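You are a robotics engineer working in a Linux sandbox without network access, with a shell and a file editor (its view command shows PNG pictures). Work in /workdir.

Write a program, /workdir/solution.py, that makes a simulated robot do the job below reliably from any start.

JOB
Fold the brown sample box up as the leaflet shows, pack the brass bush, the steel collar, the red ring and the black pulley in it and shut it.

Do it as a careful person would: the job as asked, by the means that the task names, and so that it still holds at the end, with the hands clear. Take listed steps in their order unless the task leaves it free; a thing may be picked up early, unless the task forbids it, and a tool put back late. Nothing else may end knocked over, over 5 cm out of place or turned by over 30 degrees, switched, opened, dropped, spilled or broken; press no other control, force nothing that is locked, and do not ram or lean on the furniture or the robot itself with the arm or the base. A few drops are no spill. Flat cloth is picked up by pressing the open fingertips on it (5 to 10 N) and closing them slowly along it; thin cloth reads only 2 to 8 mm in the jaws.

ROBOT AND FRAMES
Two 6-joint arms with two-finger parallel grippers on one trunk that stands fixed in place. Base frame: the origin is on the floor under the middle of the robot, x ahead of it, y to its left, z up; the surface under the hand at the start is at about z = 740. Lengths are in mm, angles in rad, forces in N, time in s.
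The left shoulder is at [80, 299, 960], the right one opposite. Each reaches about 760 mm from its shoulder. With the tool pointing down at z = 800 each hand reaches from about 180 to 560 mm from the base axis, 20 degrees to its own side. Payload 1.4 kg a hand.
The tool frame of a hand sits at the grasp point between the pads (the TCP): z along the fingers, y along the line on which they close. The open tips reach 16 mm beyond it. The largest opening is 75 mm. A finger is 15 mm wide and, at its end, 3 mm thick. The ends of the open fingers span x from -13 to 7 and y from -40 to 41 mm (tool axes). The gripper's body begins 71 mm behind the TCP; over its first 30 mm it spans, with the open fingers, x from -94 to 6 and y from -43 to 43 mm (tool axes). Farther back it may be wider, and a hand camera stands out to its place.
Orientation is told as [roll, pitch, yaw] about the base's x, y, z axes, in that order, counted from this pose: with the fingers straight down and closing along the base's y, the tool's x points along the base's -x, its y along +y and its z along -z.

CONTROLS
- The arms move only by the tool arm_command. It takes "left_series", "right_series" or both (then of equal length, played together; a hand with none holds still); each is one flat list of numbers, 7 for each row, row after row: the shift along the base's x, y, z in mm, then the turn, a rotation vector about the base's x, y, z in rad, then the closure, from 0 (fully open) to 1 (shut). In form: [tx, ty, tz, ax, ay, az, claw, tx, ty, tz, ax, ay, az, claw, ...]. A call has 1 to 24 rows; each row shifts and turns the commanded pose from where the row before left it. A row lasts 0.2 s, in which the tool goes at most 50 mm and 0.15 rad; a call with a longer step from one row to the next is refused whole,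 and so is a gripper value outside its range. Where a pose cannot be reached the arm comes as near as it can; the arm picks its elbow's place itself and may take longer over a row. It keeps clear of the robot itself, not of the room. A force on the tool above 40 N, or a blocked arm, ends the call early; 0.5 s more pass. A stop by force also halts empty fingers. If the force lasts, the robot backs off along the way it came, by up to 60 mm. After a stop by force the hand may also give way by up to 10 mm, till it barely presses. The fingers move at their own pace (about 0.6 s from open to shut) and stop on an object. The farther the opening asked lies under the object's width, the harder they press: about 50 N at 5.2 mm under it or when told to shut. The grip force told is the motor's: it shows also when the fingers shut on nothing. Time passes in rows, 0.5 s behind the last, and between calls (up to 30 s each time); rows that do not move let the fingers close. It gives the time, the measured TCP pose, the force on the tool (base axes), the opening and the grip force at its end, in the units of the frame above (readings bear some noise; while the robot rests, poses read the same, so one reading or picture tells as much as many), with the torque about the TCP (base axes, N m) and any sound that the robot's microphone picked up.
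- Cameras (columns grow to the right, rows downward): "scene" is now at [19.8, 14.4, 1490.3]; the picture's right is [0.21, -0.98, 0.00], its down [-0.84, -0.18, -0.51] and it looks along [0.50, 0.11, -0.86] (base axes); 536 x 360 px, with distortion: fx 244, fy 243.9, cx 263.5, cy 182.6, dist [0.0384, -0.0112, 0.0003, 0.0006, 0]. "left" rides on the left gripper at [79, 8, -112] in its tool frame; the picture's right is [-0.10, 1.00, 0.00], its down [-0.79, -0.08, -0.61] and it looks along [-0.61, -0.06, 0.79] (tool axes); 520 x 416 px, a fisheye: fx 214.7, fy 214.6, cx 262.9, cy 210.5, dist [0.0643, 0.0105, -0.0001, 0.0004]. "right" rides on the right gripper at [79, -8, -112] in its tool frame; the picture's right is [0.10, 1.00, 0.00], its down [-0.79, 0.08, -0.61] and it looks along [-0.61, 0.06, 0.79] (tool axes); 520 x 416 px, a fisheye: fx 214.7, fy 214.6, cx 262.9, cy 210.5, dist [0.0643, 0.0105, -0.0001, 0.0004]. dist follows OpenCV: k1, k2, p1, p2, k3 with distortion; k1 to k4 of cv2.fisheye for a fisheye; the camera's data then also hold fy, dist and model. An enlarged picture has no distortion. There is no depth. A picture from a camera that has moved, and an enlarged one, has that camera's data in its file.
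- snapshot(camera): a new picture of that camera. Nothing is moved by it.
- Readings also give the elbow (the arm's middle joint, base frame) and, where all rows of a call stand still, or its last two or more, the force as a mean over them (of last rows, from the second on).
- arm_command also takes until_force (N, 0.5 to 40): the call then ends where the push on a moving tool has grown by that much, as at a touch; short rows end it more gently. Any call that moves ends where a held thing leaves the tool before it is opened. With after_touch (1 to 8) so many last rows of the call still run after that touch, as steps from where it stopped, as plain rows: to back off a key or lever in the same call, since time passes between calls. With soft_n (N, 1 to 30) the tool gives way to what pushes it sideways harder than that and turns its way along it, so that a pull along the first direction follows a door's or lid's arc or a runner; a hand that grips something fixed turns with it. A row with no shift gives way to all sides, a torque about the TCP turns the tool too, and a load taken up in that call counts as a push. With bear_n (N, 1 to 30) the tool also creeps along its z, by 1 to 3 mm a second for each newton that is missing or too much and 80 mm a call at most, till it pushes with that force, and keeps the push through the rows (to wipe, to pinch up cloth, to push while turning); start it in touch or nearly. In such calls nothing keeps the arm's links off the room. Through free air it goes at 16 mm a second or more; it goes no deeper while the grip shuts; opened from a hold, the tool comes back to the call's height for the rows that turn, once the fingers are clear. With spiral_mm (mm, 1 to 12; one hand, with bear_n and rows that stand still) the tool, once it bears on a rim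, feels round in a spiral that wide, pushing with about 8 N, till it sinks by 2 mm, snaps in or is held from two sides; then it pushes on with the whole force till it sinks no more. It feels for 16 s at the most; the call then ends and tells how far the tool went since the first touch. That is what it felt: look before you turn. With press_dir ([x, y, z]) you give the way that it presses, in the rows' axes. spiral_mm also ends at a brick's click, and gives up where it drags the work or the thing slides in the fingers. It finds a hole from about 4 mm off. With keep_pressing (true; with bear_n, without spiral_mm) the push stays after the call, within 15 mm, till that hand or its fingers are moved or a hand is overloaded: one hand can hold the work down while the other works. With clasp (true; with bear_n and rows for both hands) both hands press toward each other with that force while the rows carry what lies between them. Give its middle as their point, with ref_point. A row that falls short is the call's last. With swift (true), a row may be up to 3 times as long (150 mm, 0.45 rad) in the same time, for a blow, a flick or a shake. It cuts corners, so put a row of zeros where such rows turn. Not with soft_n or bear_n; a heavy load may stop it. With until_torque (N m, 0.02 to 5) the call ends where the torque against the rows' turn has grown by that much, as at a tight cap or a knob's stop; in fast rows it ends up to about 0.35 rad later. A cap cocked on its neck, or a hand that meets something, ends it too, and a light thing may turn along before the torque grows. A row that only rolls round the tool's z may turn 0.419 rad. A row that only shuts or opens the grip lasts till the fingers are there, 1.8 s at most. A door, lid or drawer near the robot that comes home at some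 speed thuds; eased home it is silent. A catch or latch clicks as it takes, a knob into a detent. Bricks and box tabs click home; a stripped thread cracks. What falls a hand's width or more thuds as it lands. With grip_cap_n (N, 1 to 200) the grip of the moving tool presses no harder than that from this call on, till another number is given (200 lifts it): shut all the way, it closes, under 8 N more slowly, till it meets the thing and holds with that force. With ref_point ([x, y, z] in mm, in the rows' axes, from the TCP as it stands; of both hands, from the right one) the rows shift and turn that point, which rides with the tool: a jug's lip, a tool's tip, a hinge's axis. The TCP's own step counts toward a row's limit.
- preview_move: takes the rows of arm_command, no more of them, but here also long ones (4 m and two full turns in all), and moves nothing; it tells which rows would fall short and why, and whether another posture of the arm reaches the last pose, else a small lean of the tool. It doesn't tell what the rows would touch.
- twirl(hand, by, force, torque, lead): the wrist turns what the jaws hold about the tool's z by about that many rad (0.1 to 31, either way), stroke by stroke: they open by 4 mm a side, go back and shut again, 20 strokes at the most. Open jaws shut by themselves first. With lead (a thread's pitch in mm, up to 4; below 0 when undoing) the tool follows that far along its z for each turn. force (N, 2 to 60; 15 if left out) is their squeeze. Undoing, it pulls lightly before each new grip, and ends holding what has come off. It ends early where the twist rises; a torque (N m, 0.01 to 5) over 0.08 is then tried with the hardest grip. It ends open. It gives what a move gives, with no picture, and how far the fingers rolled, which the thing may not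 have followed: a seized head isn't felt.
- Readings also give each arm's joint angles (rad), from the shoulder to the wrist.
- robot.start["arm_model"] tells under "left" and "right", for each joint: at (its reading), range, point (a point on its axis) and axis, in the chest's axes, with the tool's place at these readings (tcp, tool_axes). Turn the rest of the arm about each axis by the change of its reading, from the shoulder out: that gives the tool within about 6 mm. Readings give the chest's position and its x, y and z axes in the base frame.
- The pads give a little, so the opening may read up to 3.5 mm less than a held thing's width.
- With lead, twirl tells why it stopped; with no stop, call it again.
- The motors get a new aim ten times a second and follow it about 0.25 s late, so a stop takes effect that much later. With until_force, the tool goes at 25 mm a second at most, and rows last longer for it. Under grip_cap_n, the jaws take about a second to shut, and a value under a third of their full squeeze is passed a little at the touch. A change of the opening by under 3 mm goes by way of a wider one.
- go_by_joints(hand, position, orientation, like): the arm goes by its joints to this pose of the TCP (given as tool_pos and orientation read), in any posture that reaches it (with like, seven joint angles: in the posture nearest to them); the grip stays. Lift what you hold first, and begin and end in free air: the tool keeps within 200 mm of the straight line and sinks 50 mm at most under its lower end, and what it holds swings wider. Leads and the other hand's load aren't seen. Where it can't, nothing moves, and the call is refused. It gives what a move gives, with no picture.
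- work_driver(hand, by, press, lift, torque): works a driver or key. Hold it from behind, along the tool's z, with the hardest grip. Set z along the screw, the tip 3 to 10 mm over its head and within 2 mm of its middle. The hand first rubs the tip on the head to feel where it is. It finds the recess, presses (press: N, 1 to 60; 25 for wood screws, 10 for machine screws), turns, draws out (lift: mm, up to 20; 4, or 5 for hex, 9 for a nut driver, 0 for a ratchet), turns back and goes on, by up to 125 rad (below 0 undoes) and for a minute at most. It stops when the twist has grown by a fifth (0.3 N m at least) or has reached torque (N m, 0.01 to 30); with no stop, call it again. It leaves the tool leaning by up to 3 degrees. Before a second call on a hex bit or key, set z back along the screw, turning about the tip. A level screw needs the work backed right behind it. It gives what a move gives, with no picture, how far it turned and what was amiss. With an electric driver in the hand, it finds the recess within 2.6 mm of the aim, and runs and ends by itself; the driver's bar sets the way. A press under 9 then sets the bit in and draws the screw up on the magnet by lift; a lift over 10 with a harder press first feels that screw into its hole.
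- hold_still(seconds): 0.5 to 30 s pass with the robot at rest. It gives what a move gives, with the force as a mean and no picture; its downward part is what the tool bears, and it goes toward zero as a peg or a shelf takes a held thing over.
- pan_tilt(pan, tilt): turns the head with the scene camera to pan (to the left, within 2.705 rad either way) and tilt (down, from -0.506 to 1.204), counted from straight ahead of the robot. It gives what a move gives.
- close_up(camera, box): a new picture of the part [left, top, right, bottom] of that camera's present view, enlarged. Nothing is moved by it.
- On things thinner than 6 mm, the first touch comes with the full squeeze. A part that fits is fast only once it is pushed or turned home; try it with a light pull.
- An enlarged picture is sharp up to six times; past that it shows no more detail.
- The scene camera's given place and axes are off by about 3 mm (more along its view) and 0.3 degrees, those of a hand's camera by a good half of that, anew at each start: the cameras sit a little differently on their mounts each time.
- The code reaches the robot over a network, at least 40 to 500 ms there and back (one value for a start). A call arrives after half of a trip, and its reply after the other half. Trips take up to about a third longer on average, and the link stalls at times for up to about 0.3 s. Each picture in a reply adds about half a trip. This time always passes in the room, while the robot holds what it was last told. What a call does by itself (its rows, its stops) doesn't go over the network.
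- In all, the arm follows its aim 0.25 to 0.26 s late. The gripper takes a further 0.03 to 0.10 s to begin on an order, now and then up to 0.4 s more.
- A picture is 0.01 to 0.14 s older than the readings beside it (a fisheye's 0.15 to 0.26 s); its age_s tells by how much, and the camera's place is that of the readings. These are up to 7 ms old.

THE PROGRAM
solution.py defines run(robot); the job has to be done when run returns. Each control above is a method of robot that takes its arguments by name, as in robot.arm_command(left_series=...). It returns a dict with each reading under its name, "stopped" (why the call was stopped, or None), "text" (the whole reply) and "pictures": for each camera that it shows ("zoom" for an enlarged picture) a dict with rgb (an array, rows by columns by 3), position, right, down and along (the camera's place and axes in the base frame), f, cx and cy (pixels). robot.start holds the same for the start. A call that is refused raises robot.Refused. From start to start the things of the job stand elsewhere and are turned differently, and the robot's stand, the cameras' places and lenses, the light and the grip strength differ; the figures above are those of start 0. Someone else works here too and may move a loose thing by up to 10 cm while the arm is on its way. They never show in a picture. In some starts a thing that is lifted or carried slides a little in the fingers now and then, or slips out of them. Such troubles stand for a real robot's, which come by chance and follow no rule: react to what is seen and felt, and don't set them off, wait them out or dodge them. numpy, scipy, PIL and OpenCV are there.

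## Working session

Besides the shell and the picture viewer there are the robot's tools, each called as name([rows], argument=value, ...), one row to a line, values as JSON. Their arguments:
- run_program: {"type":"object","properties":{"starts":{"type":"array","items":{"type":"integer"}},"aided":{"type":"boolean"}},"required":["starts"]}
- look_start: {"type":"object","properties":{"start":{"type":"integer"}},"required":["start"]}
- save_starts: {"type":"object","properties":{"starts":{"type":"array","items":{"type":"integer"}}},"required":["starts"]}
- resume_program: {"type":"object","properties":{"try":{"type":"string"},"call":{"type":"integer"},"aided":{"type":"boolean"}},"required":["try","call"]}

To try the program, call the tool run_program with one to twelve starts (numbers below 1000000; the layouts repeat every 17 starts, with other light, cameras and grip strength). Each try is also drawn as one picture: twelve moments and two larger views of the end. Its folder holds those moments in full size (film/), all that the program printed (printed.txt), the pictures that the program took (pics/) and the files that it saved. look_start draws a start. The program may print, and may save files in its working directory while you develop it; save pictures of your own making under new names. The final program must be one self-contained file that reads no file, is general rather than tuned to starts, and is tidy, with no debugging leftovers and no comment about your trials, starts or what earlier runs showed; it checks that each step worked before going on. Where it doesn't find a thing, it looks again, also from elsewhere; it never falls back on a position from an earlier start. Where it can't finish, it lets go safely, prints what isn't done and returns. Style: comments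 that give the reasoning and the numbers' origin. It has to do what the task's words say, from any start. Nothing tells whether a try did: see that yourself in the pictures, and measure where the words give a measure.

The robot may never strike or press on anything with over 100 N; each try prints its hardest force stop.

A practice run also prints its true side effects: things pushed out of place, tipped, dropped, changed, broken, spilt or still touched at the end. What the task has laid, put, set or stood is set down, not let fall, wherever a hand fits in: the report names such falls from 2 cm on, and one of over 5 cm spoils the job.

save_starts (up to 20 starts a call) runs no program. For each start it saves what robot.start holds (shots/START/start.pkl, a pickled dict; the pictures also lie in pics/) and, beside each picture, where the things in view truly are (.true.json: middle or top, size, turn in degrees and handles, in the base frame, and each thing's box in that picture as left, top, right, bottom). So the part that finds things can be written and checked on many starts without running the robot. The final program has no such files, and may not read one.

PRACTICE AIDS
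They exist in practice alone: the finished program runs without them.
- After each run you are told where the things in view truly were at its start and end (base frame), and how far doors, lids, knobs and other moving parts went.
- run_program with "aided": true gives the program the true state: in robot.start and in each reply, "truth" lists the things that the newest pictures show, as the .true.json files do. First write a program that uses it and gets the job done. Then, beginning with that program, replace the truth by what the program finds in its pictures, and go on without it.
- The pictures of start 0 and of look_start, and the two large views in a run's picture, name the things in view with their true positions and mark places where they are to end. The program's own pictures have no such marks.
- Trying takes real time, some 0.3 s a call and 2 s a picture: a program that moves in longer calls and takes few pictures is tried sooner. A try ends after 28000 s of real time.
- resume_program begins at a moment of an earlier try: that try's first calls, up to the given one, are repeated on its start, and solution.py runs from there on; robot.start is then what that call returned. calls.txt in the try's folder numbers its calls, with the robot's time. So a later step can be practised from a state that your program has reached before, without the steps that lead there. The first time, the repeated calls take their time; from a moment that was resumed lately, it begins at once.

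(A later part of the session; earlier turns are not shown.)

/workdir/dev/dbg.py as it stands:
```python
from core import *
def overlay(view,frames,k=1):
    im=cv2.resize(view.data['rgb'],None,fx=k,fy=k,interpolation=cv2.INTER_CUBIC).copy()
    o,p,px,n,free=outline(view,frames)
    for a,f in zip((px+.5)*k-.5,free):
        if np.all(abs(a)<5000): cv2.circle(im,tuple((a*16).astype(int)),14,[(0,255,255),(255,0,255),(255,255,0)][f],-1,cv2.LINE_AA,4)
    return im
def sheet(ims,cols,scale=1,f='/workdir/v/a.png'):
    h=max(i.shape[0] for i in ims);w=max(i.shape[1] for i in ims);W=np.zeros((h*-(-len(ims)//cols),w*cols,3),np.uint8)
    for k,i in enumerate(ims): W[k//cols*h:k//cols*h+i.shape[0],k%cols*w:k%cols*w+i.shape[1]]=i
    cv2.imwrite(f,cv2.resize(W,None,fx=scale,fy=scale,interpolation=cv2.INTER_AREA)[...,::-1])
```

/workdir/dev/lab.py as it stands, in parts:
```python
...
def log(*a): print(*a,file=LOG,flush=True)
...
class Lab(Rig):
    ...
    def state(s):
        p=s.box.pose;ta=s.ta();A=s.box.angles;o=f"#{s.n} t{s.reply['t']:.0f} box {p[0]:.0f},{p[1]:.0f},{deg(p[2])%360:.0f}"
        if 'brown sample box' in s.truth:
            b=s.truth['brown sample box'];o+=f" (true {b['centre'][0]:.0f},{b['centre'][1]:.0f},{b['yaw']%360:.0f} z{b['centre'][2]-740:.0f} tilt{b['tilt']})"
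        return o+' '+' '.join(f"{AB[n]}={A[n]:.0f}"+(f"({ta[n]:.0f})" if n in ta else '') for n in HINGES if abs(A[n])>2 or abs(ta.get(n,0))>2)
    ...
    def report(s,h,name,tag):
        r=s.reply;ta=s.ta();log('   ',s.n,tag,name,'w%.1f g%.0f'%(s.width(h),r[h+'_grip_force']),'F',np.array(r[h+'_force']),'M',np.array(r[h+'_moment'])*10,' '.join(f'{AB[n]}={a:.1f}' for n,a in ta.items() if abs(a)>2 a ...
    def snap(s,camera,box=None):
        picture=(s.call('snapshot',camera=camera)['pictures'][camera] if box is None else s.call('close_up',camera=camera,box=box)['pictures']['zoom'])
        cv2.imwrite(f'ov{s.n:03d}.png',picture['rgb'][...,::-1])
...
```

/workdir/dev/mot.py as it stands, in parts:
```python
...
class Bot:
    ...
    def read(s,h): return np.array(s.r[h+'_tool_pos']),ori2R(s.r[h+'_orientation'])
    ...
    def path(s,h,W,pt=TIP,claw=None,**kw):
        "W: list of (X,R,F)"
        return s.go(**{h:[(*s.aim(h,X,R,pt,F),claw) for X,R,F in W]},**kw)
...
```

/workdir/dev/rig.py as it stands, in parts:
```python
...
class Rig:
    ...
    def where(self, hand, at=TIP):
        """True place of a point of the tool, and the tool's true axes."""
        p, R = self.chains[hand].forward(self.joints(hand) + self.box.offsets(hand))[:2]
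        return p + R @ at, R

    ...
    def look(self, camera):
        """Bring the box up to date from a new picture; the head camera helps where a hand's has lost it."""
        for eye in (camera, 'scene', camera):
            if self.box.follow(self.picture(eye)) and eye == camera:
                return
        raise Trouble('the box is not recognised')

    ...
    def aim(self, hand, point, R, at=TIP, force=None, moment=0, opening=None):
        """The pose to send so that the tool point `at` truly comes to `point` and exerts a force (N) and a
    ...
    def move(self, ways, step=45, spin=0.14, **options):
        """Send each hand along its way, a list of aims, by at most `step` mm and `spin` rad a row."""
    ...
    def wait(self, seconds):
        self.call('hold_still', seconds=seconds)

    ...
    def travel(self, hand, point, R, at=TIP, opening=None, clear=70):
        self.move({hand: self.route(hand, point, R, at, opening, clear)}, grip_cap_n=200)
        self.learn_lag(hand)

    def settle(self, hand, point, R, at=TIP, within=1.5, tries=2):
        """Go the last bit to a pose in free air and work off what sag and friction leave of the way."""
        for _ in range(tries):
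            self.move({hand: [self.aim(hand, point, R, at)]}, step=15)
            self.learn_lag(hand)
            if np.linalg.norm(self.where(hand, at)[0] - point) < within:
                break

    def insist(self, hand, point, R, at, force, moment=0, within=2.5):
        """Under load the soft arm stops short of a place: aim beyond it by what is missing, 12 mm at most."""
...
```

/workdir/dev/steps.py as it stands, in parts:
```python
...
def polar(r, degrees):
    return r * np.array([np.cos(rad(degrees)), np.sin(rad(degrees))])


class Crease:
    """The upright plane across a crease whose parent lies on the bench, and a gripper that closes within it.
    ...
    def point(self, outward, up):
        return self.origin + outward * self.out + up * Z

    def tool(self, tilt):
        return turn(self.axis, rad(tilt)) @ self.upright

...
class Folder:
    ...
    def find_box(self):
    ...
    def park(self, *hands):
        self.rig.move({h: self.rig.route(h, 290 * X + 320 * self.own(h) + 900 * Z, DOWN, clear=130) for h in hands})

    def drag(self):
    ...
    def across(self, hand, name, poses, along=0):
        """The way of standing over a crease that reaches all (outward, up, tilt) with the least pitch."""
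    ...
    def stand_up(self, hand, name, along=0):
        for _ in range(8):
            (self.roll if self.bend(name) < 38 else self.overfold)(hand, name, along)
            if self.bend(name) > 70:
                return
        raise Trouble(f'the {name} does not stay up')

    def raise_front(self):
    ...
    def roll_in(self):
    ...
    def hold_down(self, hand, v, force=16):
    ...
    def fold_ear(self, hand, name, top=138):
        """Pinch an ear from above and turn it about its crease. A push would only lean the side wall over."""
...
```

```bash
cd /workdir; cat dev/steps.py
```

```text
from rig import *

# ---------------------------------------------------------------- folding

KEPT, MOST = 0.56, 77.0   # a crease keeps this share of a fold held for some seconds, and at most this angle
CREASE_MOMENT = 250.0     # N mm that a long crease resists with


def polar(r, degrees):
    return r * np.array([np.cos(rad(degrees)), np.sin(rad(degrees))])


class Crease:
    """The upright plane across a crease whose parent lies on the bench, and a gripper that closes within it.

    Points are (outward, up) from the crease. The gripper's tilt is in degrees, body inward positive. The hand
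    camera is on the side `camera` along the crease, and the body may be pitched that way to gain reach.
    """

    def __init__(self, rig, name, camera, along=0, pitch=0):
        panel, (R, t) = PANELS[name], rig.box.frames()['floor']
        self.out, self.axis, self.width = R @ panel.out, R @ panel.axis, panel.width
        x = self.axis * np.sign(self.axis @ camera)
        self.origin = R @ panel.at + t + along * x
        self.upright = turn(np.cross(Z, x), rad(pitch)) @ np.c_[x, np.cross(-Z, x), -Z]
        self.outer = np.sign(self.upright[:, 1] @ self.out)
        self.corner = 6 * min(1, pitch / 5)

    def point(self, outward, up):
        return self.origin + outward * self.out + up * Z

    def tool(self, tilt):
        return turn(self.axis, rad(tilt)) @ self.upright

    def tip(self, outward):
        """The lowest corner of a fingertip that is so far outward of the gripper's middle."""
        return np.array([self.corner, self.outer * outward, 16])


class Folder:
    def __init__(self, rig):
        self.rig, self.box = rig, rig.box

    def find_box(self):
        rig, box = self.rig, self.box
        view = box.view(rig.reply['pictures']['scene'], 'scene')
        box.search(view, (410, 0), 240, rad(np.arange(0, 360, 8)))
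        box.fit(view, (6, 4, 3, 2))
        for hand in HANDS:
            box.fit(box.view(rig.reply['pictures'][hand], hand, rig.joints(hand)))
        lid_right = np.cos(box.pose[2]) < 0
        self.lead, self.rear = HANDS if lid_right else HANDS[::-1]
        self.far, self.near = '-+' if lid_right else '+-'
        grid = np.mgrid[150:420:2, -400:401:20, :1].transpose(1, 2, 3, 0)[:, :, 0] + TABLE * Z
        tint = np.nan_to_num(view.sample(view.tint, view.project(grid)))
        self.edge = grid[np.argmax((tint < -0.17).mean(1) > 0.25), 0, 0]
        self.station = np.array([max(self.edge + 95, 385.), 110 if lid_right else -110, np.pi if lid_right else 0])

    @staticmethod
    def own(hand):
        return Y if hand == 'left' else -Y

    def on_box(self, u, v, z, pose=None):
        pose = self.box.pose if pose is None else pose
        return np.array([*pose[:2], TABLE]) + turn(Z, pose[2]) @ [u, v, z]

    def park(self, *hands):
        self.rig.move({h: self.rig.route(h, 290 * X + 320 * self.own(h) + 900 * Z, DOWN, clear=130) for h in hands})

    def drag(self):
        rig, box = self.rig, self.box
        toward = np.cos(box.pose[2])
        u = np.clip((390 - box.pose[0]) / toward, -55, 55)
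        spots = {self.lead: (u, -140), self.rear: (u, 230)}
        tools = {h: leaning(0, 25, 90 * self.own(h)[1]) for h in HANDS}

        def aims(z, pose=None, force=None):
            return {h: rig.aim(h, self.on_box(*spots[h], z, pose), tools[h], force=force and force(h)) for h in HANDS}

        rig.move({h: rig.route(h, self.on_box(*spots[h], 30), tools[h], opening=0) for h in HANDS})
        for h in HANDS:
            rig.learn_lag(h)
        rig.look(self.lead)
        rig.look(self.rear)
        rig.move({h: [a] for h, a in aims(12).items()}, step=12)
        rig.move({h: [a] for h, a in aims(3, force=lambda h: -6 * Z).items()}, step=4)
        for _ in range(3):
            start = box.pose.copy()
            gap = self.station - start
            gap[2] = (gap[2] + np.pi) % (2 * np.pi) - np.pi
            if np.hypot(*gap[:2]) < 9 and abs(gap[2]) < 0.035:
                break
            before = sum(rig.where(h)[0] for h in HANDS), rig.where('left')[0] - rig.where('right')[0]
            way = [aims(3, start + gap * k, lambda h: 3.3 * unit(self.on_box(*spots[h], 0, self.station)
                                                                 - self.on_box(*spots[h], 0)) - 6 * Z)
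                   for k in np.linspace(0, 1, 5)]
            rig.move({h: [a[h] for a in way] for h in HANDS}, step=15)
            line = rig.where('left')[0] - rig.where('right')[0]
            spin = np.arctan2(np.cross(before[1], line)[2], before[1] @ line)
            middle = sum(rig.where(h)[0] for h in HANDS) / 2
            centre = middle + turn(Z, spin) @ (self.on_box(0, 0, 0) - before[0] / 2)
            box.forget(np.arange(3), [*centre[:2], start[2] + spin], [6, 6, 0.03])
            rig.look(self.lead)
        rig.move({h: [aims(3, force=lambda h: -3 * Z)[h], aims(50)[h]] for h in HANDS}, step=15)
        box.loosen(15, 0.03)

    def across(self, hand, name, poses, along=0):
        """The way of standing over a crease that reaches all (outward, up, tilt) with the least pitch."""
        lengthwise = name[-1] in '+-'
        # At the front the fingers' broad backs have to clear the ears, which takes some pitch.
        for pitch in (0, 10, 20, 30, 38)[2 * (name == 'inner'):]:
            how = dict(camera=self.own(hand) if lengthwise else -X, along=along, pitch=pitch)
            c = Crease(self.rig, name, **how)
            if self.rig.reaches(hand, [(c.point(r, z), c.tool(tilt)) for r, z, tilt in poses]):
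                return how
        raise Trouble(f'the {hand} hand does not reach the {name}')

    def bend(self, name):
        angles = self.box.angles
        return angles[name] + (angles['top'] if name == 'inner' else 0)

    @staticmethod
    def span(name):
        """From the crease to the free edge; the inner wall is taken between its tabs."""
        return 47 if name == 'inner' else PANELS[name].width

    def expect(self, name, angle, spread=10):
        if name == 'inner':
            # Of the two creases beside the narrow top strip, the inner one takes nearly all of a fold.
            self.box.set_angle('top', angle / 8, 3)
            angle *= 7 / 8
        self.box.set_angle(name, angle, spread)
        self.box.loosen(5, 0.03)

    def roll(self, hand, name, along=0, tilts=(16, 48), goal=44):
        """Fold a panel up with one hand: one fingertip holds the parent down, the other pad squeezes the
        panel's edge, and the hand rocks over the first tip. Each stroke starts from what the last one left."""
        rig, rest, width = self.rig, max(0, self.bend(name)), self.span(name)
        flat = rest < 4
        if flat:
            # The pad has only the card's 3 mm to bite on: it takes a hard squeeze, and a short stroke.
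            inside, strokes, tilt, press, squeeze = min(66 - width, 22), 1, tilts[0], 23, 15 - 2 * (name == 'inner')
        else:
            inside, strokes, tilt, press, squeeze = 5 + 6 * (name == 'inner'), 3, tilts[1], 13, 12
        opening = inside + width + 9
        hover = polar(width, rest)[1] + 22
        how = self.across(hand, name, [(15, hover, -3), (15, 0, -3), (-5, 10, tilt)], along)
        c = Crease(rig, name, **how)
        rig.travel(hand, c.point(-inside, hover), c.tool(-3), c.tip(-opening / 2), opening)
        rig.look(hand)
        c = Crease(rig, name, **how)

        def on_tip(a, w, press=0, moment=0, up=1.5, opening=None):
            return rig.aim(hand, c.point(-inside, up), c.tool(a), c.tip(-w / 2), -press * Z, moment * c.axis, opening)

        def squeezed(a):
            """Opening and fold at a tilt, with the edge sticking to the pad."""
            meets = np.arcsin(min(1, (inside * np.sin(rad(a)) + polar(width, rest)[1] + 3) / width))
            return inside * np.cos(rad(a)) + width * np.cos(meets), a + deg(meets)

        rig.settle(hand, c.point(-inside, 10), c.tool(-3), c.tip(-opening / 2))
        rig.move({hand: [on_tip(-3, opening, 4, -100)]}, step=3)
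        for _ in range(strokes):
            span = squeezed(-3)[0]
            rig.move({hand: [on_tip(-3, opening, 8, -100), on_tip(-3, span, min(press, 20), -650 if flat else -100)]},
                     step=20)
            rig.grip(hand, span - 8 if flat else 0, grip_cap_n=10)
            rig.report(hand, name, 'shut')
            if rig.width(hand) < 15:
                rest = max(rest, goal + 5)
                break
            way = [on_tip(-3, span, press, -200 * flat, opening=0)]
            way += [on_tip(a, squeezed(a)[0], press, CREASE_MOMENT) for a in np.linspace(0, tilt, 5)[1:]]
            try:
                rig.move({hand: way}, step=15, spin=0.05 if flat else 0.1, grip_cap_n=squeeze)
                rig.wait(1.5 if flat else 2)
            except Trouble:
                break
            rig.report(hand, name, 'held')
            rest = max(rest, KEPT * squeezed(tilt)[1] - 3)
            rig.move({hand: [on_tip(tilt, rig.width(hand), 8, CREASE_MOMENT / 2),
                             on_tip(0.8 * tilt, opening, 8, opening=opening)]}, step=25)
            if rest > goal:
                break
        rig.grip(hand, opening)
        rig.move({hand: [on_tip(0.3 * tilt, opening, up=12), on_tip(0, opening, up=60)]}, step=25)
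        self.expect(name, rest)
        rig.look(hand)

    def take_hold(self, hand, name, how, tilt):
        """Straddle a raised panel and shut on it, which brings it into line with the fingers.
        Returns how far from the crease the fingertips hold it."""
        rig, width = self.rig, self.span(name)

        def plan():
            level, out = polar(width, 90 + tilt - self.bend(name))
            r = max(level - 20, 12, (out + 8) * np.tan(rad(-tilt)))
            return level, r, r * out / level - 12, out + 6

        def pose(r, out):
            c = Crease(rig, name, **how)
            return c.point(*(polar(r, 90 + tilt) + polar(out, tilt))), c.tool(tilt), c.tip(0)

        level, r, inner, outer = plan()
        opening = outer - inner + 4
        rig.travel(hand, *pose(level + 20, outer - opening / 2), opening)
        rig.look(hand)
        level, r, inner, outer = plan()
        rig.settle(hand, *pose(level + 5, outer - opening / 2), tries=1)
        rig.move({hand: [rig.aim(hand, *pose(r, outer - opening / 2))]}, step=8)
        rig.move({hand: [rig.aim(hand, *pose(r, 0), -2 * Z, opening=0)]}, step=5)
        rig.grip(hand, 0)
        rig.report(hand, name, 'pinched')
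        if not 1 < rig.width(hand) < 6:
            raise Trouble(f'the {name} is not flat between the fingers')
        return (r + r + width - level) / 2

    def overfold(self, hand, name, along=0, top=139):
        rig = self.rig
        how = self.across(hand, name, [(25, 60, 0), (-15, 15, top - 90)], along)
        r = self.take_hold(hand, name, how, 0)
        c = Crease(rig, name, **how)

        def at(angle, load, r=r):
            return rig.aim(hand, c.point(*polar(r, angle)), c.tool(angle - 90), c.tip(0), -4 * load * Z,
                           CREASE_MOMENT * load * c.axis)

        rig.move({hand: [at(a, 1) for a in np.linspace(90, top, 4)]}, step=15, spin=0.1)
        rig.wait(3)
        rig.report(hand, name, 'over')
        rig.move({hand: [at(110, 0.6), at(90, 0.3)]}, step=20)
        rig.grip(hand, 40)
        rig.move({hand: [at(90, 0, 70)]}, step=20)
        self.expect(name, MOST)
        rig.look(hand)

    def stand_up(self, hand, name, along=0):
        for _ in range(8):
            (self.roll if self.bend(name) < 38 else self.overfold)(hand, name, along)
            if self.bend(name) > 70:
                return
        raise Trouble(f'the {name} does not stay up')

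    def raise_front(self):
        rig, hand = self.rig, self.lead
        for _ in range(5):
            if self.bend('inner') > 17:
                break
            self.roll(hand, 'inner', 0, (36, 40), 24)
        how = self.across(hand, 'inner', [(45, 25, -35), (-75, 75, 48)])
        r = self.take_hold(hand, 'inner', how, -35)
        c = Crease(rig, 'front', **how)

        def at(front, bend, lift=0, moment=0, r=r):
            place = polar(48.5, front) + polar(6, front + bend / 8) + polar(r, front + bend)
            force = c.point(*(polar(lift, front + 90) - polar(4, front) * (front > 0) - [0, 4 * (front == 0)])) - c.origin
            return c.point(*place), c.tool(front + bend - 90), c.tip(0), force, moment * c.axis

        rig.move({hand: [rig.aim(hand, *at(0, b, 0, CREASE_MOMENT)) for b in np.linspace(55, 139, 6)]},
                 step=15, spin=0.1)
        rig.wait(3)
        rig.report(hand, 'front', 'over')
        way = [at(0, 110, 0, 100), at(0, 80)] + [at(f, 80 - 0.3 * f, 6.5, -130) for f in np.linspace(10, 92, 6)]
        rig.move({hand: [rig.aim(hand, *pose) for pose in way]}, step=15)
        rig.report(hand, 'front', 'up')
        rig.insist(hand, *way[-1])
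        rig.wait(3)
        rig.report(hand, 'front', 'up')
        rig.move({hand: [rig.aim(hand, *at(70, 65, 2)), rig.aim(hand, *at(52, 74))]}, step=20)
        rig.grip(hand, 45)
        rig.move({hand: [rig.aim(hand, *at(52, 74, r=75)[:3])]}, step=20)
        self.expect('front', 50)
        self.expect('inner', 75)
        rig.look(hand)

    def roll_in(self):
        rig, hand = self.rig, self.lead
        how = self.across(hand, 'front', [(70, 50, -45), (-20, 30, 0)], 0)
        c = Crease(rig, 'front', **how)

        def pose(out, up, tilt, w):
            return c.point(out, up), c.tool(tilt), c.tip(w / 2)

        rig.travel(hand, *pose(55, 24, -50, 58), 58, clear=130)
        rig.look(hand)
        c = Crease(rig, 'front', **how)
        for out, up, tilt, w, inward, down in ((22, 23, -50, 58, 0, 0), (8, 29, -50, 52, 3, 0), (8, 29, -37, 44, 2, 1),
                                               (8, 29, -22, 36, 1, 3), (7, 29, -10, 31, 1, 4), (6, 27, 0, 25, 1, 4),
                                               (3, 22, 0, 16, 2, 4), (2, 20, 0, 0, 2, 3)):
            rig.move({hand: [rig.aim(hand, *pose(out, up, tilt, w), -inward * c.out - down * Z, opening=w)]},
                     step=8, spin=0.08, grip_cap_n=40)
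            rig.report(hand, 'front', str(((rig.where(hand, c.tip(w / 2))[0] - c.origin) @ np.c_[c.out, Z]).round()))
            rig.snap('scene', [220, 130, 340, 220])

    def hold_down(self, hand, v, force=16):
        rig = self.rig
        R = leaning(0, 25, 90 * self.own(hand)[1])
        rig.travel(hand, self.on_box(0, v, 30), R, opening=0)
        rig.look(hand)
        spot = self.on_box(0, v, 3)
        rig.move({hand: [rig.aim(hand, spot + 9 * Z, R)]}, step=12)
        rig.move({hand: [rig.aim(hand, spot, R, force=-4 * Z)]}, step=4)
        rig.move({hand: [rig.aim(hand, spot, R, force=-force * Z)]}, step=12)

    def let_go(self, hand):
        point, R = self.rig.where(hand)
        self.rig.move({hand: [self.rig.aim(hand, point, R, force=-3 * Z), self.rig.aim(hand, point + 40 * Z, R)]},
                      step=20)

    def fold_ear(self, hand, name, top=138):
        """Pinch an ear from above and turn it about its crease. A push would only lean the side wall over."""
        rig, ear, side = self.rig, PANELS[name], PANELS[name].parent
        sign = np.sign(ear.at[0])

        def grasp(angle, lean=90, up=0):
            """Fingertips 18 mm down the ear and 35 mm from its crease; the camera swings by the robot's side."""
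            R, t = self.box.frames(**{name: angle, side: lean})[name]
            x = unit(R @ ear.out * [1, 1, 0]) * (1 if name[-1] == self.far else -1)
            point = R @ [sign * 119.5, ear.at[1] + 35 * ear.out[1], 0] + t + up * Z
            return point, turn(Z, rad(10 * twist * (angle < 10))) @ np.c_[x, np.cross(-Z, x), -Z]

        twist = np.sign((self.box.frames()[name][0] @ ear.axis)[2])
        start, lean = self.box.angles[name], self.box.angles[side]
        rig.travel(hand, *grasp(start, lean, 45), opening=40, clear=80)
        rig.look(hand)
        start, lean = self.box.angles[name], self.box.angles[side]
        rig.settle(hand, *grasp(start, lean, 26), tries=1)
        rig.move({hand: [rig.aim(hand, *grasp(start, lean))]}, step=10)
        rig.move({hand: [rig.aim(hand, *grasp(max(start, 10)), opening=0)]}, step=4)
        rig.grip(hand, 0)
        rig.report(hand, name, 'pinched')
        if rig.width(hand) < 1:
            raise Trouble(f'the {name} is not between the fingers')
        rig.move({hand: [rig.aim(hand, *grasp(a)) for a in np.linspace(max(start, 10), top, 10)]}, step=12)
        rig.report(hand, name, 'turned')
        rig.wait(2.5)
        rig.report(hand, name, 'held')
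        rig.move({hand: [rig.aim(hand, *grasp(a)) for a in np.linspace(top, 80, 4)]}, step=15)
        rig.grip(hand, 30)
        rig.move({hand: [rig.aim(hand, *grasp(80, 85, 50))]}, step=15)
        self.box.set_angle(name, MOST, 6)
        self.box.set_angle(side, lean, 4)
        self.box.loosen(4, 0.03)
        rig.look(hand)
```

```bash
cd /workdir; cat dev/lg.sh dev/last.sh dev/m.py dev/t13.py; ls runs | tail -12; ls v | head -50; cat runs/037_start0/printed.txt | tail -30; cat runs/037_start0/log.txt
```

```text
#!/bin/bash
# lg.sh run [grep-pattern] [width]
for d in /workdir/runs/$1*; do echo "#### $d"; grep -E "${2:-.}" $d/log.txt | sed 's/  look //; s/ z[0-2] tilt0//' | cut -c1-${3:-200}; done
#!/bin/bash
# last.sh start cols scale nlog npics
d=$(ls -d /workdir/runs/*start${1:-0} | tail -1); echo $d; cat $d/log.txt | tail -n ${4:-40} | cut -c1-500
python3 /workdir/dev/m.py ${2:-3} ${3:-1} $(ls $d/ov*.png | tail -n ${5:-12})
# montage: m.py cols scale files...
import sys
from PIL import Image, ImageDraw
cols=int(sys.argv[1]);sc=float(sys.argv[2]);fs=sys.argv[3:]
ims=[Image.open(f).convert('RGB') for f in fs]
ims=[i.resize((int(i.size[0]*sc),int(i.size[1]*sc)),Image.LANCZOS) for i in ims]
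w=max(i.size[0] for i in ims);h=max(i.size[1] for i in ims)
W=Image.new('RGB',(w*cols,h*((len(ims)+cols-1)//cols)))
for k,i in enumerate(ims):
    ImageDraw.Draw(i).text((3,3),fs[k].split('/')[-1][:-4],fill=(255,255,0));W.paste(i,((k%cols)*w,(k//cols)*h))
W.save('/workdir/v/a.png')
import sys,pickle;sys.path.insert(0,'/workdir/dev')
from rig import *
np.set_printoptions(precision=2,suppress=True,linewidth=200)
def states(run):
    fh=open(f'/workdir/runs/{run}/state.pkl','rb');out={}
    while True:
        try: key,blob=pickle.load(fh)
        except Exception: break
        d=pickle.loads(blob);g=Rig.__new__(Rig);g.__dict__.update(d);out[d['n']]=g
    return out
if __name__=='__main__':
    S=states(sys.argv[1]);h=sys.argv[2]
    for n in map(int,sys.argv[3:]):
        g=S[n];q=g.joints(h);p,R,pts,ax=g.chains[h].forward(q+g.box.offsets(h));Rb,t=g.box.frames()['floor']
        print(n,'q',q,'tip(box)',((p+R@TIP-t)@Rb).round(),'z',R[:,2]@Rb,'x',R[:,0]@Rb,'cmd-meas',(g.sent[h][0]-read_pose(g.reply,h)[0]).round(),deg(to_vector(g.sent[h][1]@read_pose(g.reply,h)[1].T)).round())
        print('   pts',((pts[2:]-t)@Rb).round().tolist())
    print(g.chains[h].range.T)
030_start0
030_start11
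030_start9
031_start11
032_start0
032_start11
033_start0
033_start11
034_start0
035_start0
036_start0
037_start0
a.png
b.png
resumed 0.0 /workdir/runs/036_start0/state.pkl call 209
  look left 0.98 131 d0 #211 t451 box 391,122,178 (true 405,117,177 z2 tilt0) s+=72(71) fe+=77(78) be+=78(76) s-=72(72) fe-=78(78) be-=74(74)
    215 shut inner w59.0 g5 F [ 0.7  0.1 17.4] M [ 0.8  1.3 -0.2] 
    217 held inner w47.5 g8 F [ 1.2  2.7 18.7] M [-2.7  0.2  1.1] to=19.8 in=22.0
  look left 0.99 146 d0 #221 t468 box 390,124,178 (true 405,117,177 z2 tilt0) to=2(4) in=9(6) s+=72(71) fe+=77(78) be+=78(76) s-=72(72) fe-=78(78) be-=74(74)
  look left 0.99 136 d0 #223 t470 box 390,124,178 (true 405,117,177 z2 tilt0) to=2(4) in=9(6) s+=72(71) fe+=77(78) be+=78(76) s-=72(72) fe-=78(78) be-=74(74)
    227 shut inner w46.6 g6 F [-0.2  0.2 11. ] M [-2.6  0.5  0.3] to=3.6 in=7.9
    229 held inner w42.2 g9 F [-0.9  2.2 11.2] M [-2.2 -0.6  0.9] to=16.3 in=39.1
  look left 0.99 143 d0 #233 t491 box 390,124,178 (true 405,117,177 z2 tilt0) to=3(4) in=17(17) s+=72(71) fe+=77(78) be+=78(76) s-=72(72) fe-=78(78) be-=74(74)
  look left 0.98 189 d0 #235 t494 box 390,124,178 (true 405,117,177 z2 tilt0) to=3(4) in=17(17) s+=72(71) fe+=77(78) be+=78(76) s-=72(72) fe-=78(78) be-=74(74)
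    239 pinched inner w2.2 g50 F [0.1 3.7 6.7] M [-2.3  0.7 -0.9] to=14.6 in=38.2
    241 over front w2.2 g50 F [ 0.1 -0.3  3.7] M [ 0.4  0.1 -0.7] fe+=77.7 s+=71.1 to=15.8 in=122.8 fe-=78.1 s-=71.7
    242 up front w2.2 g50 F [-0.4  5.9  4.8] M [3.  2.6 1. ] fe+=98.8 s+=71.1 to=6.6 fr=91.5 in=45.8 fe-=98.3 s-=70.0
    245 up front w2.2 g50 F [2.5 1.3 5.5] M [ 3.3  3.5 -0.5] fe+=91.4 s+=71.1 to=6.5 fr=86.1 in=50.9 fe-=90.8 s-=70.0
  look left 0.95 167 d0 #249 t522 box 388,120,178 (true 405,117,177 z2 tilt0) fr=36(47) to=10(7) in=79(70) s+=72(69) fe+=77(78) be+=78(76) s-=72(70) fe-=78(78) be-=74(74)
== front #249 t522 box 388,120,178 (true 405,117,177 z2 tilt0) fr=36(47) to=10(7) in=79(70) s+=72(69) fe+=77(78) be+=78(76) s-=72(70) fe-=78(78) be-=74(74)
  look left 0.97 155 d0 #251 t526 box 388,120,178 (true 405,117,177 z1 tilt0) fr=42(46) to=10(8) in=74(75) s+=72(69) fe+=77(78) be+=78(76) s-=72(70) fe-=78(78) be-=74(74)
    252 [24. 21.] front w58.5 g0 F [1.1 1.7 1.3] M [-0.2 -0.4 -0.2] fe+=88.1 s+=68.7 to=9.3 fr=64.2 in=85.1 fe-=86.8 s-=70.1
    254 [ 9. 28.] front w52.8 g1 F [1.1 4.5 0.2] M [1.  0.1 0. ] fe+=92.1 s+=68.7 to=8.0 fr=75.4 in=77.1 fe-=90.8 s-=70.1
    256 [ 2. 31.] front w44.7 g0 F [-0.5  1.9  2.7] M [-1.3 -0.1  0. ] fe+=113.3 s+=71.6 to=7.1 fr=90.6 in=74.8 fe-=111.9 s-=70.1
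    258 [ 1. 39.] front w36.3 g1 F [-0.5  3.1  9.5] M [-2.3  0.2 -0.6] fe+=122.1 s+=74.6 to=8.5 fr=96.6 in=72.1 fe-=120.6 s-=70.1
    260 [-2. 45.] front w31.0 g0 F [-2.   3.8 14. ] M [-2.3  0.4  0.1] fe+=123.0 s+=75.2 to=10.1 fr=96.7 in=71.6 fe-=121.5 s-=70.1
    262 [-6. 50.] front w26.8 g8 F [-2.1  1.6 17.6] M [-2.4  0.5 -0.8] fe+=122.9 s+=75.5 to=8.9 fr=96.4 in=73.6 fe-=121.5 s-=70.1
    264 [-8. 50.] front w17.8 g9 F [-1.1  2.1 20. ] M [0.3 1.  0.1] fe+=123.5 s+=75.9 to=10.5 fr=96.3 in=72.6 fe-=122.6 s-=70.1
    266 [-9. 51.] front w0.0 g11 F [ 0.8 -0.4 21.4] M [ 0.9  1.8 -0.1] fe+=123.1 s+=75.9 to=12.5 fr=96.2 in=70.4 fe-=124.1 s-=70.1
END #267 t539 box 388,120,178 (true 405,117,177 z1 tilt0) fr=42(96) to=10(12) in=74(70) s+=72(76) fe+=77(123) be+=78(76) s-=72(70) fe-=78(124) be-=74(74)
```

View /workdir/start0/pics/000_scene.png

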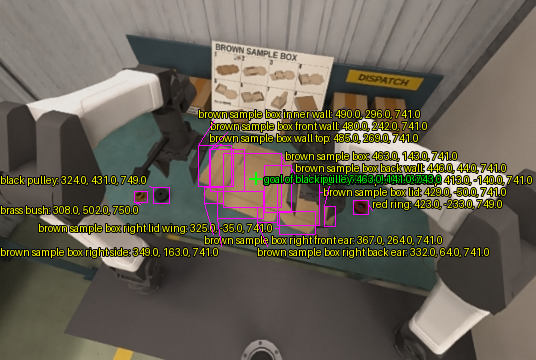

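```bash
cd /workdir
python3 - <<'E'
import re
s=open('dev/steps.py').read()
a=s.index('    def roll_in(self):');b=s.index('    def hold_down')
new='''    def roll_in(self):
        rig, hand = self.rig, self.lead
        how = self.across(hand, 'front', [(45, 65, -25), (-5, 15, 0)], 0)
        c = Crease(rig, 'front', **how)

        def stage(front, heading, top, tilt, slack, down=0, inward=0, off=0):
            corner = polar(48.5, front)
            tip = corner + polar(6, front + top) + polar(36, heading) + polar(1.5 + off, heading - 90)
            w = min(75, (corner - tip) @ polar(1, tilt) + 1.5 + slack)
            return c.point(*tip), c.tool(tilt), c.tip(-w / 2), -down * Z - inward * c.out, 0, w

        rig.travel(hand, *stage(47, 125, 8, -25, 30, off=22)[:3], 55, clear=130)
        rig.look(hand)
        c = Crease(rig, 'front', **how)
        rig.settle(hand, *stage(47, 125, 8, -25, 30, off=10)[:3])
        for row in ((50, 130, 8, -25, 30, 0), (57, 152, 10, -25, 25, 1), (62, 178, 14, -25, 12, 4), (66, 193, 16, -24, 3, 6),
                    (72, 207, 20, -20, 0, 6, 0.5), (78, 222, 28, -14, 0, 6, 1), (84, 240, 40, -8, 0, 5, 2),
                    (88, 258, 65, -2, 0, 4, 2), (90, 270, 90, 0, -3, 3, 2), (90, 270, 90, 0, -8, 8, 2)):
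            pose = stage(*row)
            rig.move({hand: [rig.aim(hand, *pose)]}, step=6, spin=0.08, grip_cap_n=200)
            rig.report(hand, 'front', str(row[:2]) + str(((rig.where(hand, pose[2])[0] - pose[0]) @ np.c_[c.out, Z]).round()))
            rig.snap('scene', [220, 130, 340, 220])

'''
open('dev/steps.py','w').write(s[:a]+new+s[b:])
E
cat > solution.py <<'E'
import sys
sys.path.insert(0,'/workdir/dev')
from lab import *
from steps import *
@guarded
def run(g,j):
    j.roll_in()
E
sed -n 245,252p runs/037_start0/calls.txt | cut -c1-150
```

```text
245 517.0 s hold_still
246 518.5 s arm_command
247 520.1 s arm_command
248 521.5 s arm_command
249 521.7 s snapshot
250 525.6 s arm_command
251 525.8 s snapshot
252 527.5 s arm_command
```

resume_program(try="037_start0", call=249, aided=true)

```text
start 0: the program ran to its end; ended at 542 s after 23 calls; force stops 0; side effects: sample box inner is still touched; sample box lid is still touched; picture: runs/038_start0/film.png
truly, at the start (base frame, mm): brown sample box middle [463.0, 143.0, 741.0], turned 170.0 degrees; brass bush middle [308.0, 502.0, 750.0], turned 49.0 degrees; brown sample box inside top [463.0, 141.0, 743.0], turned 170.0 degrees; steel collar middle [524.0, -161.0, 748.0], turned 71.0 degrees; red ring middle [423.0, -233.0, 749.0], turned 56.0 degrees; black pulley middle [324.0, 431.0, 749.0], turned 2.0 degrees; brown sample box right lid wing middle [325.0, -35.0, 741.0], turned to 0.0 degrees (shut 90.0, open 0.0); brown sample box right front ear middle [367.0, 264.0, 741.0], turned to -0.0 degrees (shut 90.0, open 0.0); brown sample box right back ear middle [332.0, 64.0, 741.0], turned to 0.0 degrees (shut 90.0, open 0.0); brown sample box right side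 middle [349.0, 163.0, 741.0], turned to 0.0 degrees (shut 90.0, open 0.0); brown sample box lid middle [429.0, -50.0, 741.0], turned to 0.0 degrees (shut 90.0, open 0.0); brown sample box lid flap middle [413.0, -140.0, 741.0], turned to 0.0 degrees (shut 90.0, open 0.0); brown sample box wall top middle [485.0, 269.0, 741.0], turned to -0.0 degrees (shut 90.0, open 0.0); brown sample box front wall middle [480.0, 242.0, 741.0], turned to -0.0 degrees (shut 90.0, open 0.0); brown sample box inner wall middle [490.0, 296.0, 741.0], turned to 0.0 degrees (shut 90.0, open 0.0); brown sample box back wall middle [446.0, 44.0, 741.0], turned to -0.0 degrees (shut 90.0, open 0.0)
truly, at the end (base frame, mm): brown sample box middle [405.0, 117.0, 741.0], turned 177.0 degrees; brass bush middle [308.0, 502.0, 750.0], turned 49.0 degrees; brown sample box inside top [405.0, 115.0, 743.0], turned 177.0 degrees; steel collar middle [525.0, -164.0, 748.0], turned 71.0 degrees; red ring middle [423.0, -233.0, 749.0], turned 56.0 degrees; black pulley middle [324.0, 431.0, 749.0], turned 2.0 degrees; brown sample box wall top middle [409.0, 188.0, 793.0], turned to 12.1 degrees (shut 90.0, open 0.0); brown sample box inner wall middle [408.0, 164.0, 793.0], turned to 78.8 degrees (shut 90.0, open 0.0); brown sample box lid flap middle [389.0, -170.0, 742.0], turned to 0.3 degrees (shut 90.0, open 0.0); brown sample box front wall middle [410.0, 191.0, 766.0], turned to 94.7 degrees (shut 90.0, open 0.0); brown sample box lid middle [394.0, -79.0, 741.0], turned to -0.0 degrees (shut 90.0, open 0.0); brown sample box left front ear middle [481.0, 167.0, 769.0], turned to 128.4 degrees (shut 90.0, open 0.0); brown sample box right front ear middle [336.0, 176.0, 769.0], turned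 to 128.2 degrees (shut 90.0, open 0.0); brown sample box right lid wing middle [289.0, -76.0, 742.0], turned to 0.4 degrees (shut 90.0, open 0.0); brown sample box left lid wing middle [499.0, -88.0, 742.0], turned to 0.6 degrees (shut 90.0, open 0.0); brown sample box left side middle [501.0, 111.0, 765.0], turned to 80.3 degrees (shut 90.0, open 0.0)
truly, parts that move: brown sample box right lid wing turns from 90 (shut) to 0 (open) degrees: 0 at the start, 0 to 0.4 on the way, 0.4 at the end; brown sample box right front ear turns from 90 (shut) to 0 (open) degrees: -0 at the start, -0 to 138.3 on the way, 128.2 at the end; brown sample box right back ear turns from 90 (shut) to 0 (open) degrees: 0 at the start, 0 to 76 on the way, 76 at the end; brown sample box right side turns from 90 (shut) to 0 (open) degrees: 0 at the start, 0 to 83.4 on the way, 82.7 at the end; brown sample box lid turns from 90 (shut) to 0 (open) degrees: 0 at the start, 0 to 0.1 on the way, -0 at the end; brown sample box lid flap turns from 90 (shut) to 0 (open) degrees: 0 at the start, 0 to 0.3 on the way, 0.3 at the end; brown sample box wall top turns from 90 (shut) to 0 (open) degrees: -0 at the start, -0 to 20.1 on the way, 12.1 at the end; brown sample box front wall turns from 90 (shut) to 0 (open) degrees: -0 at the start, -0.7 to 94.7 on the way, 94.7 at the end
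```

```bash
cd /workdir; dev/last.sh 0 3 0.8 30 11
```

```text
/workdir/runs/038_start0
resumed 0.67 /workdir/runs/037_start0/state.pkl call 249
  look left 1.00 207 d0 #251 t525 box 389,121,178 (true 405,117,177 z1 tilt0) fr=44(47) to=10(7) in=71(70) s+=72(69) fe+=77(78) be+=78(76) s-=72(70) fe-=78(78) be-=74(74)
    253 (50, 130)[-0.  0.] front w62.5 g0 F [-1.2  0.   1. ] M [0.  0.  0.1] fe+=77.9 s+=69.3 to=7.6 fr=49.4 in=74.8 fe-=78.3 s-=70.1
    255 (57, 152)[ 1. -1.] front w62.5 g0 F [-0.7  0.6  2. ] M [ 0.1  0.2 -0.2] fe+=77.9 s+=69.3 to=9.2 fr=55.1 in=87.0 fe-=78.3 s-=70.1
    257 (62, 178)[-1.  7.] front w48.6 g1 F [0.1 1.1 7.1] M [-1.4  0.9 -0.1] fe+=100.0 s+=69.5 to=10.0 fr=65.9 in=89.1 fe-=99.2 s-=70.1
    259 (66, 193)[ 1. 12.] front w36.3 g4 F [-2.3  3.  14.8] M [-0.4  0.2 -0.9] fe+=103.3 s+=70.2 to=9.7 fr=68.4 in=89.3 fe-=102.5 s-=70.1
    261 (72, 207)[ 1. 16.] front w30.1 g5 F [ 1.3  3.7 14.6] M [-0.1  1.  -1. ] fe+=115.6 s+=72.9 to=8.5 fr=77.8 in=89.0 fe-=114.7 s-=70.1
    263 (78, 222)[-2. 20.] front w27.3 g5 F [-2.1  3.5 18.5] M [ 1.1  1.6 -0.3] fe+=126.9 s+=77.2 to=7.8 fr=85.8 in=88.5 fe-=125.9 s-=70.1
    265 (84, 240)[-6. 25.] front w21.6 g6 F [-1.8  5.2 16.8] M [-2.4  0.2 -0.4] fe+=138.3 s+=83.4 to=8.4 fr=93.9 in=86.2 fe-=137.1 s-=70.1
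    267 (88, 258)[-8. 31.] front w18.7 g18 F [-1.3  4.6 20. ] M [-1.7  1.3 -0.2] fe+=138.1 s+=83.3 to=7.4 fr=93.9 in=87.2 fe-=136.9 s-=70.1
    269 (90, 270)[-6. 36.] front w10.1 g19 F [-1.9  3.6 22.8] M [-0.2  1.6 -0.1] fe+=137.8 s+=82.7 to=9.1 fr=94.2 in=84.8 fe-=136.4 s-=70.1
    271 (90, 270)[-4. 36.] front w0.0 g38 F [-2.4  3.3 26.8] M [ 1.5  1.7 -0.1] fe+=128.2 s+=82.7 to=12.1 fr=94.7 in=78.9 fe-=128.4 s-=80.3
END #272 t542 box 389,121,178 (true 405,117,177 z1 tilt0) fr=44(95) to=10(12) in=71(79) s+=72(83) fe+=77(128) be+=78(76) s-=72(80) fe-=78(128) be-=74(74)
```

View /workdir/v/a.png

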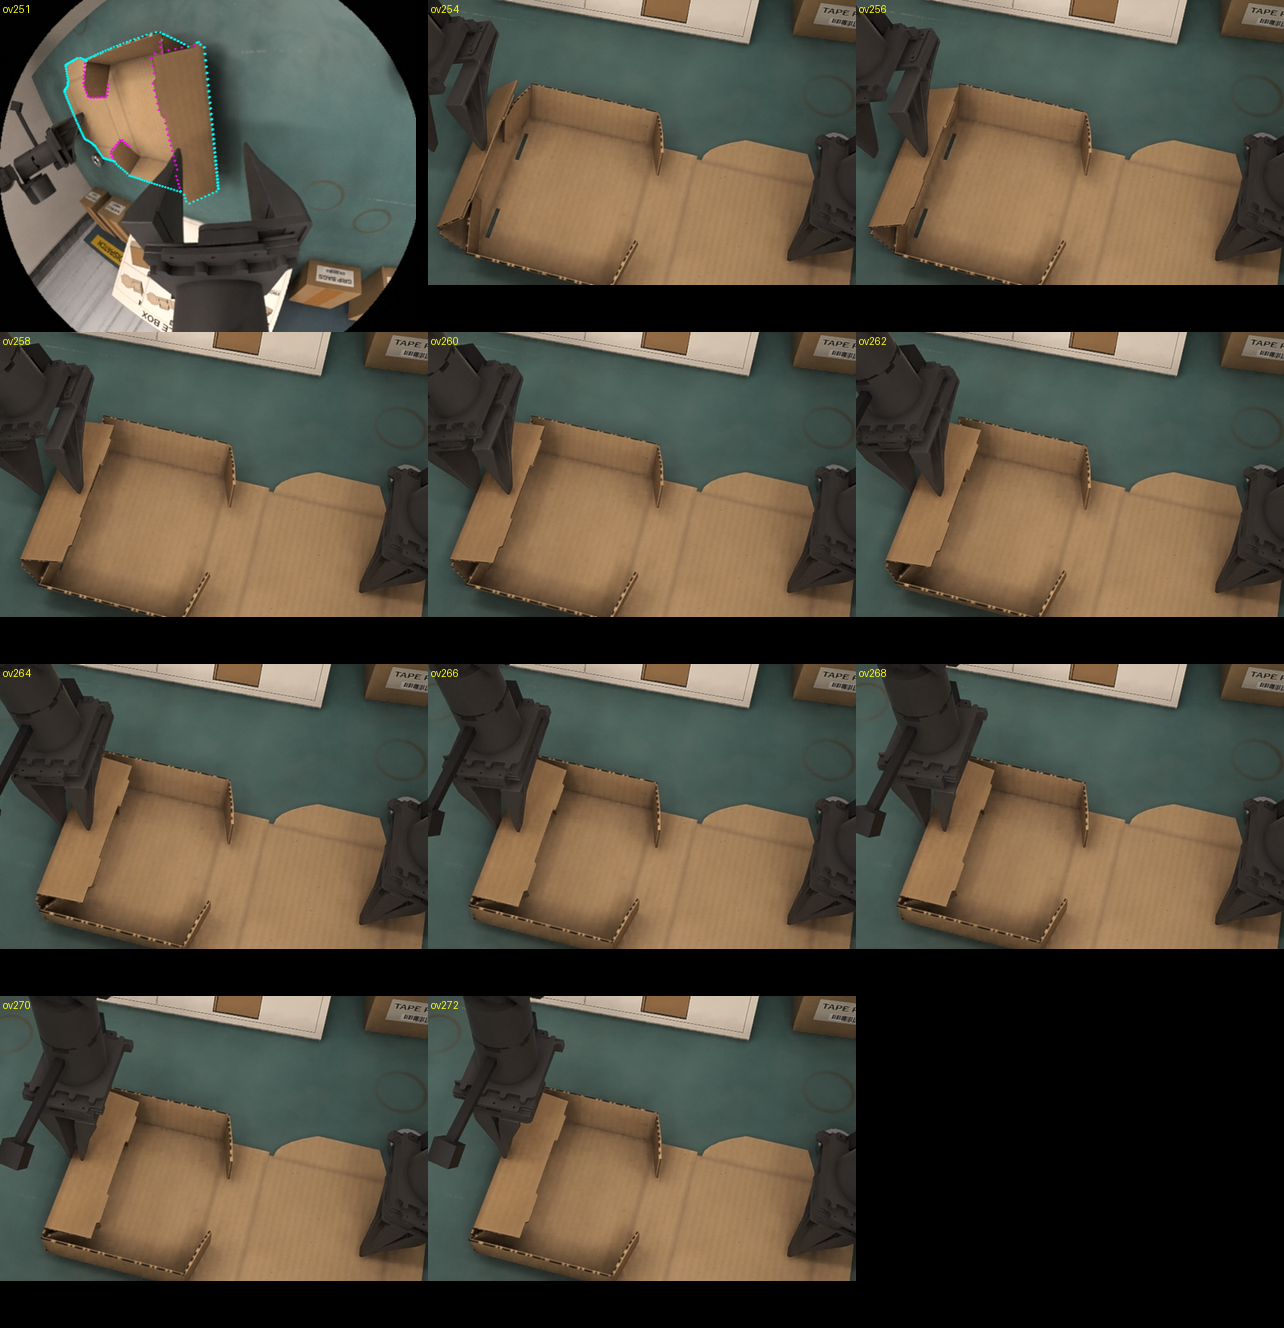

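```bash
cd /workdir
python3 - <<'E'
s=open('dev/steps.py').read()
s=s.replace('''        rig.insist(hand, *way[-1])
        rig.wait(3)
        rig.report(hand, 'front', 'up')
''','''        rig.wait(2)
''')
open('dev/steps.py','w').write(s)
E
cat > solution.py <<'E'
import sys
sys.path.insert(0,'/workdir/dev')
from lab import *
from steps import *
@guarded
def run(g,j):
    j.find_box(); j.drag(); j.park(j.rear); g.look('scene')
    for k in (j.near,j.far): j.stand_up(j.lead,'side'+k,25); log('== side',g.state())
    j.hold_down(j.rear,240)
    for n in ('front ear','back ear'):
        for k in (j.far,j.near): j.fold_ear(j.lead,n+k)
    log('== ears',g.state())
    j.raise_front();log('== front',g.state())
E
```

```text
(no output)
```

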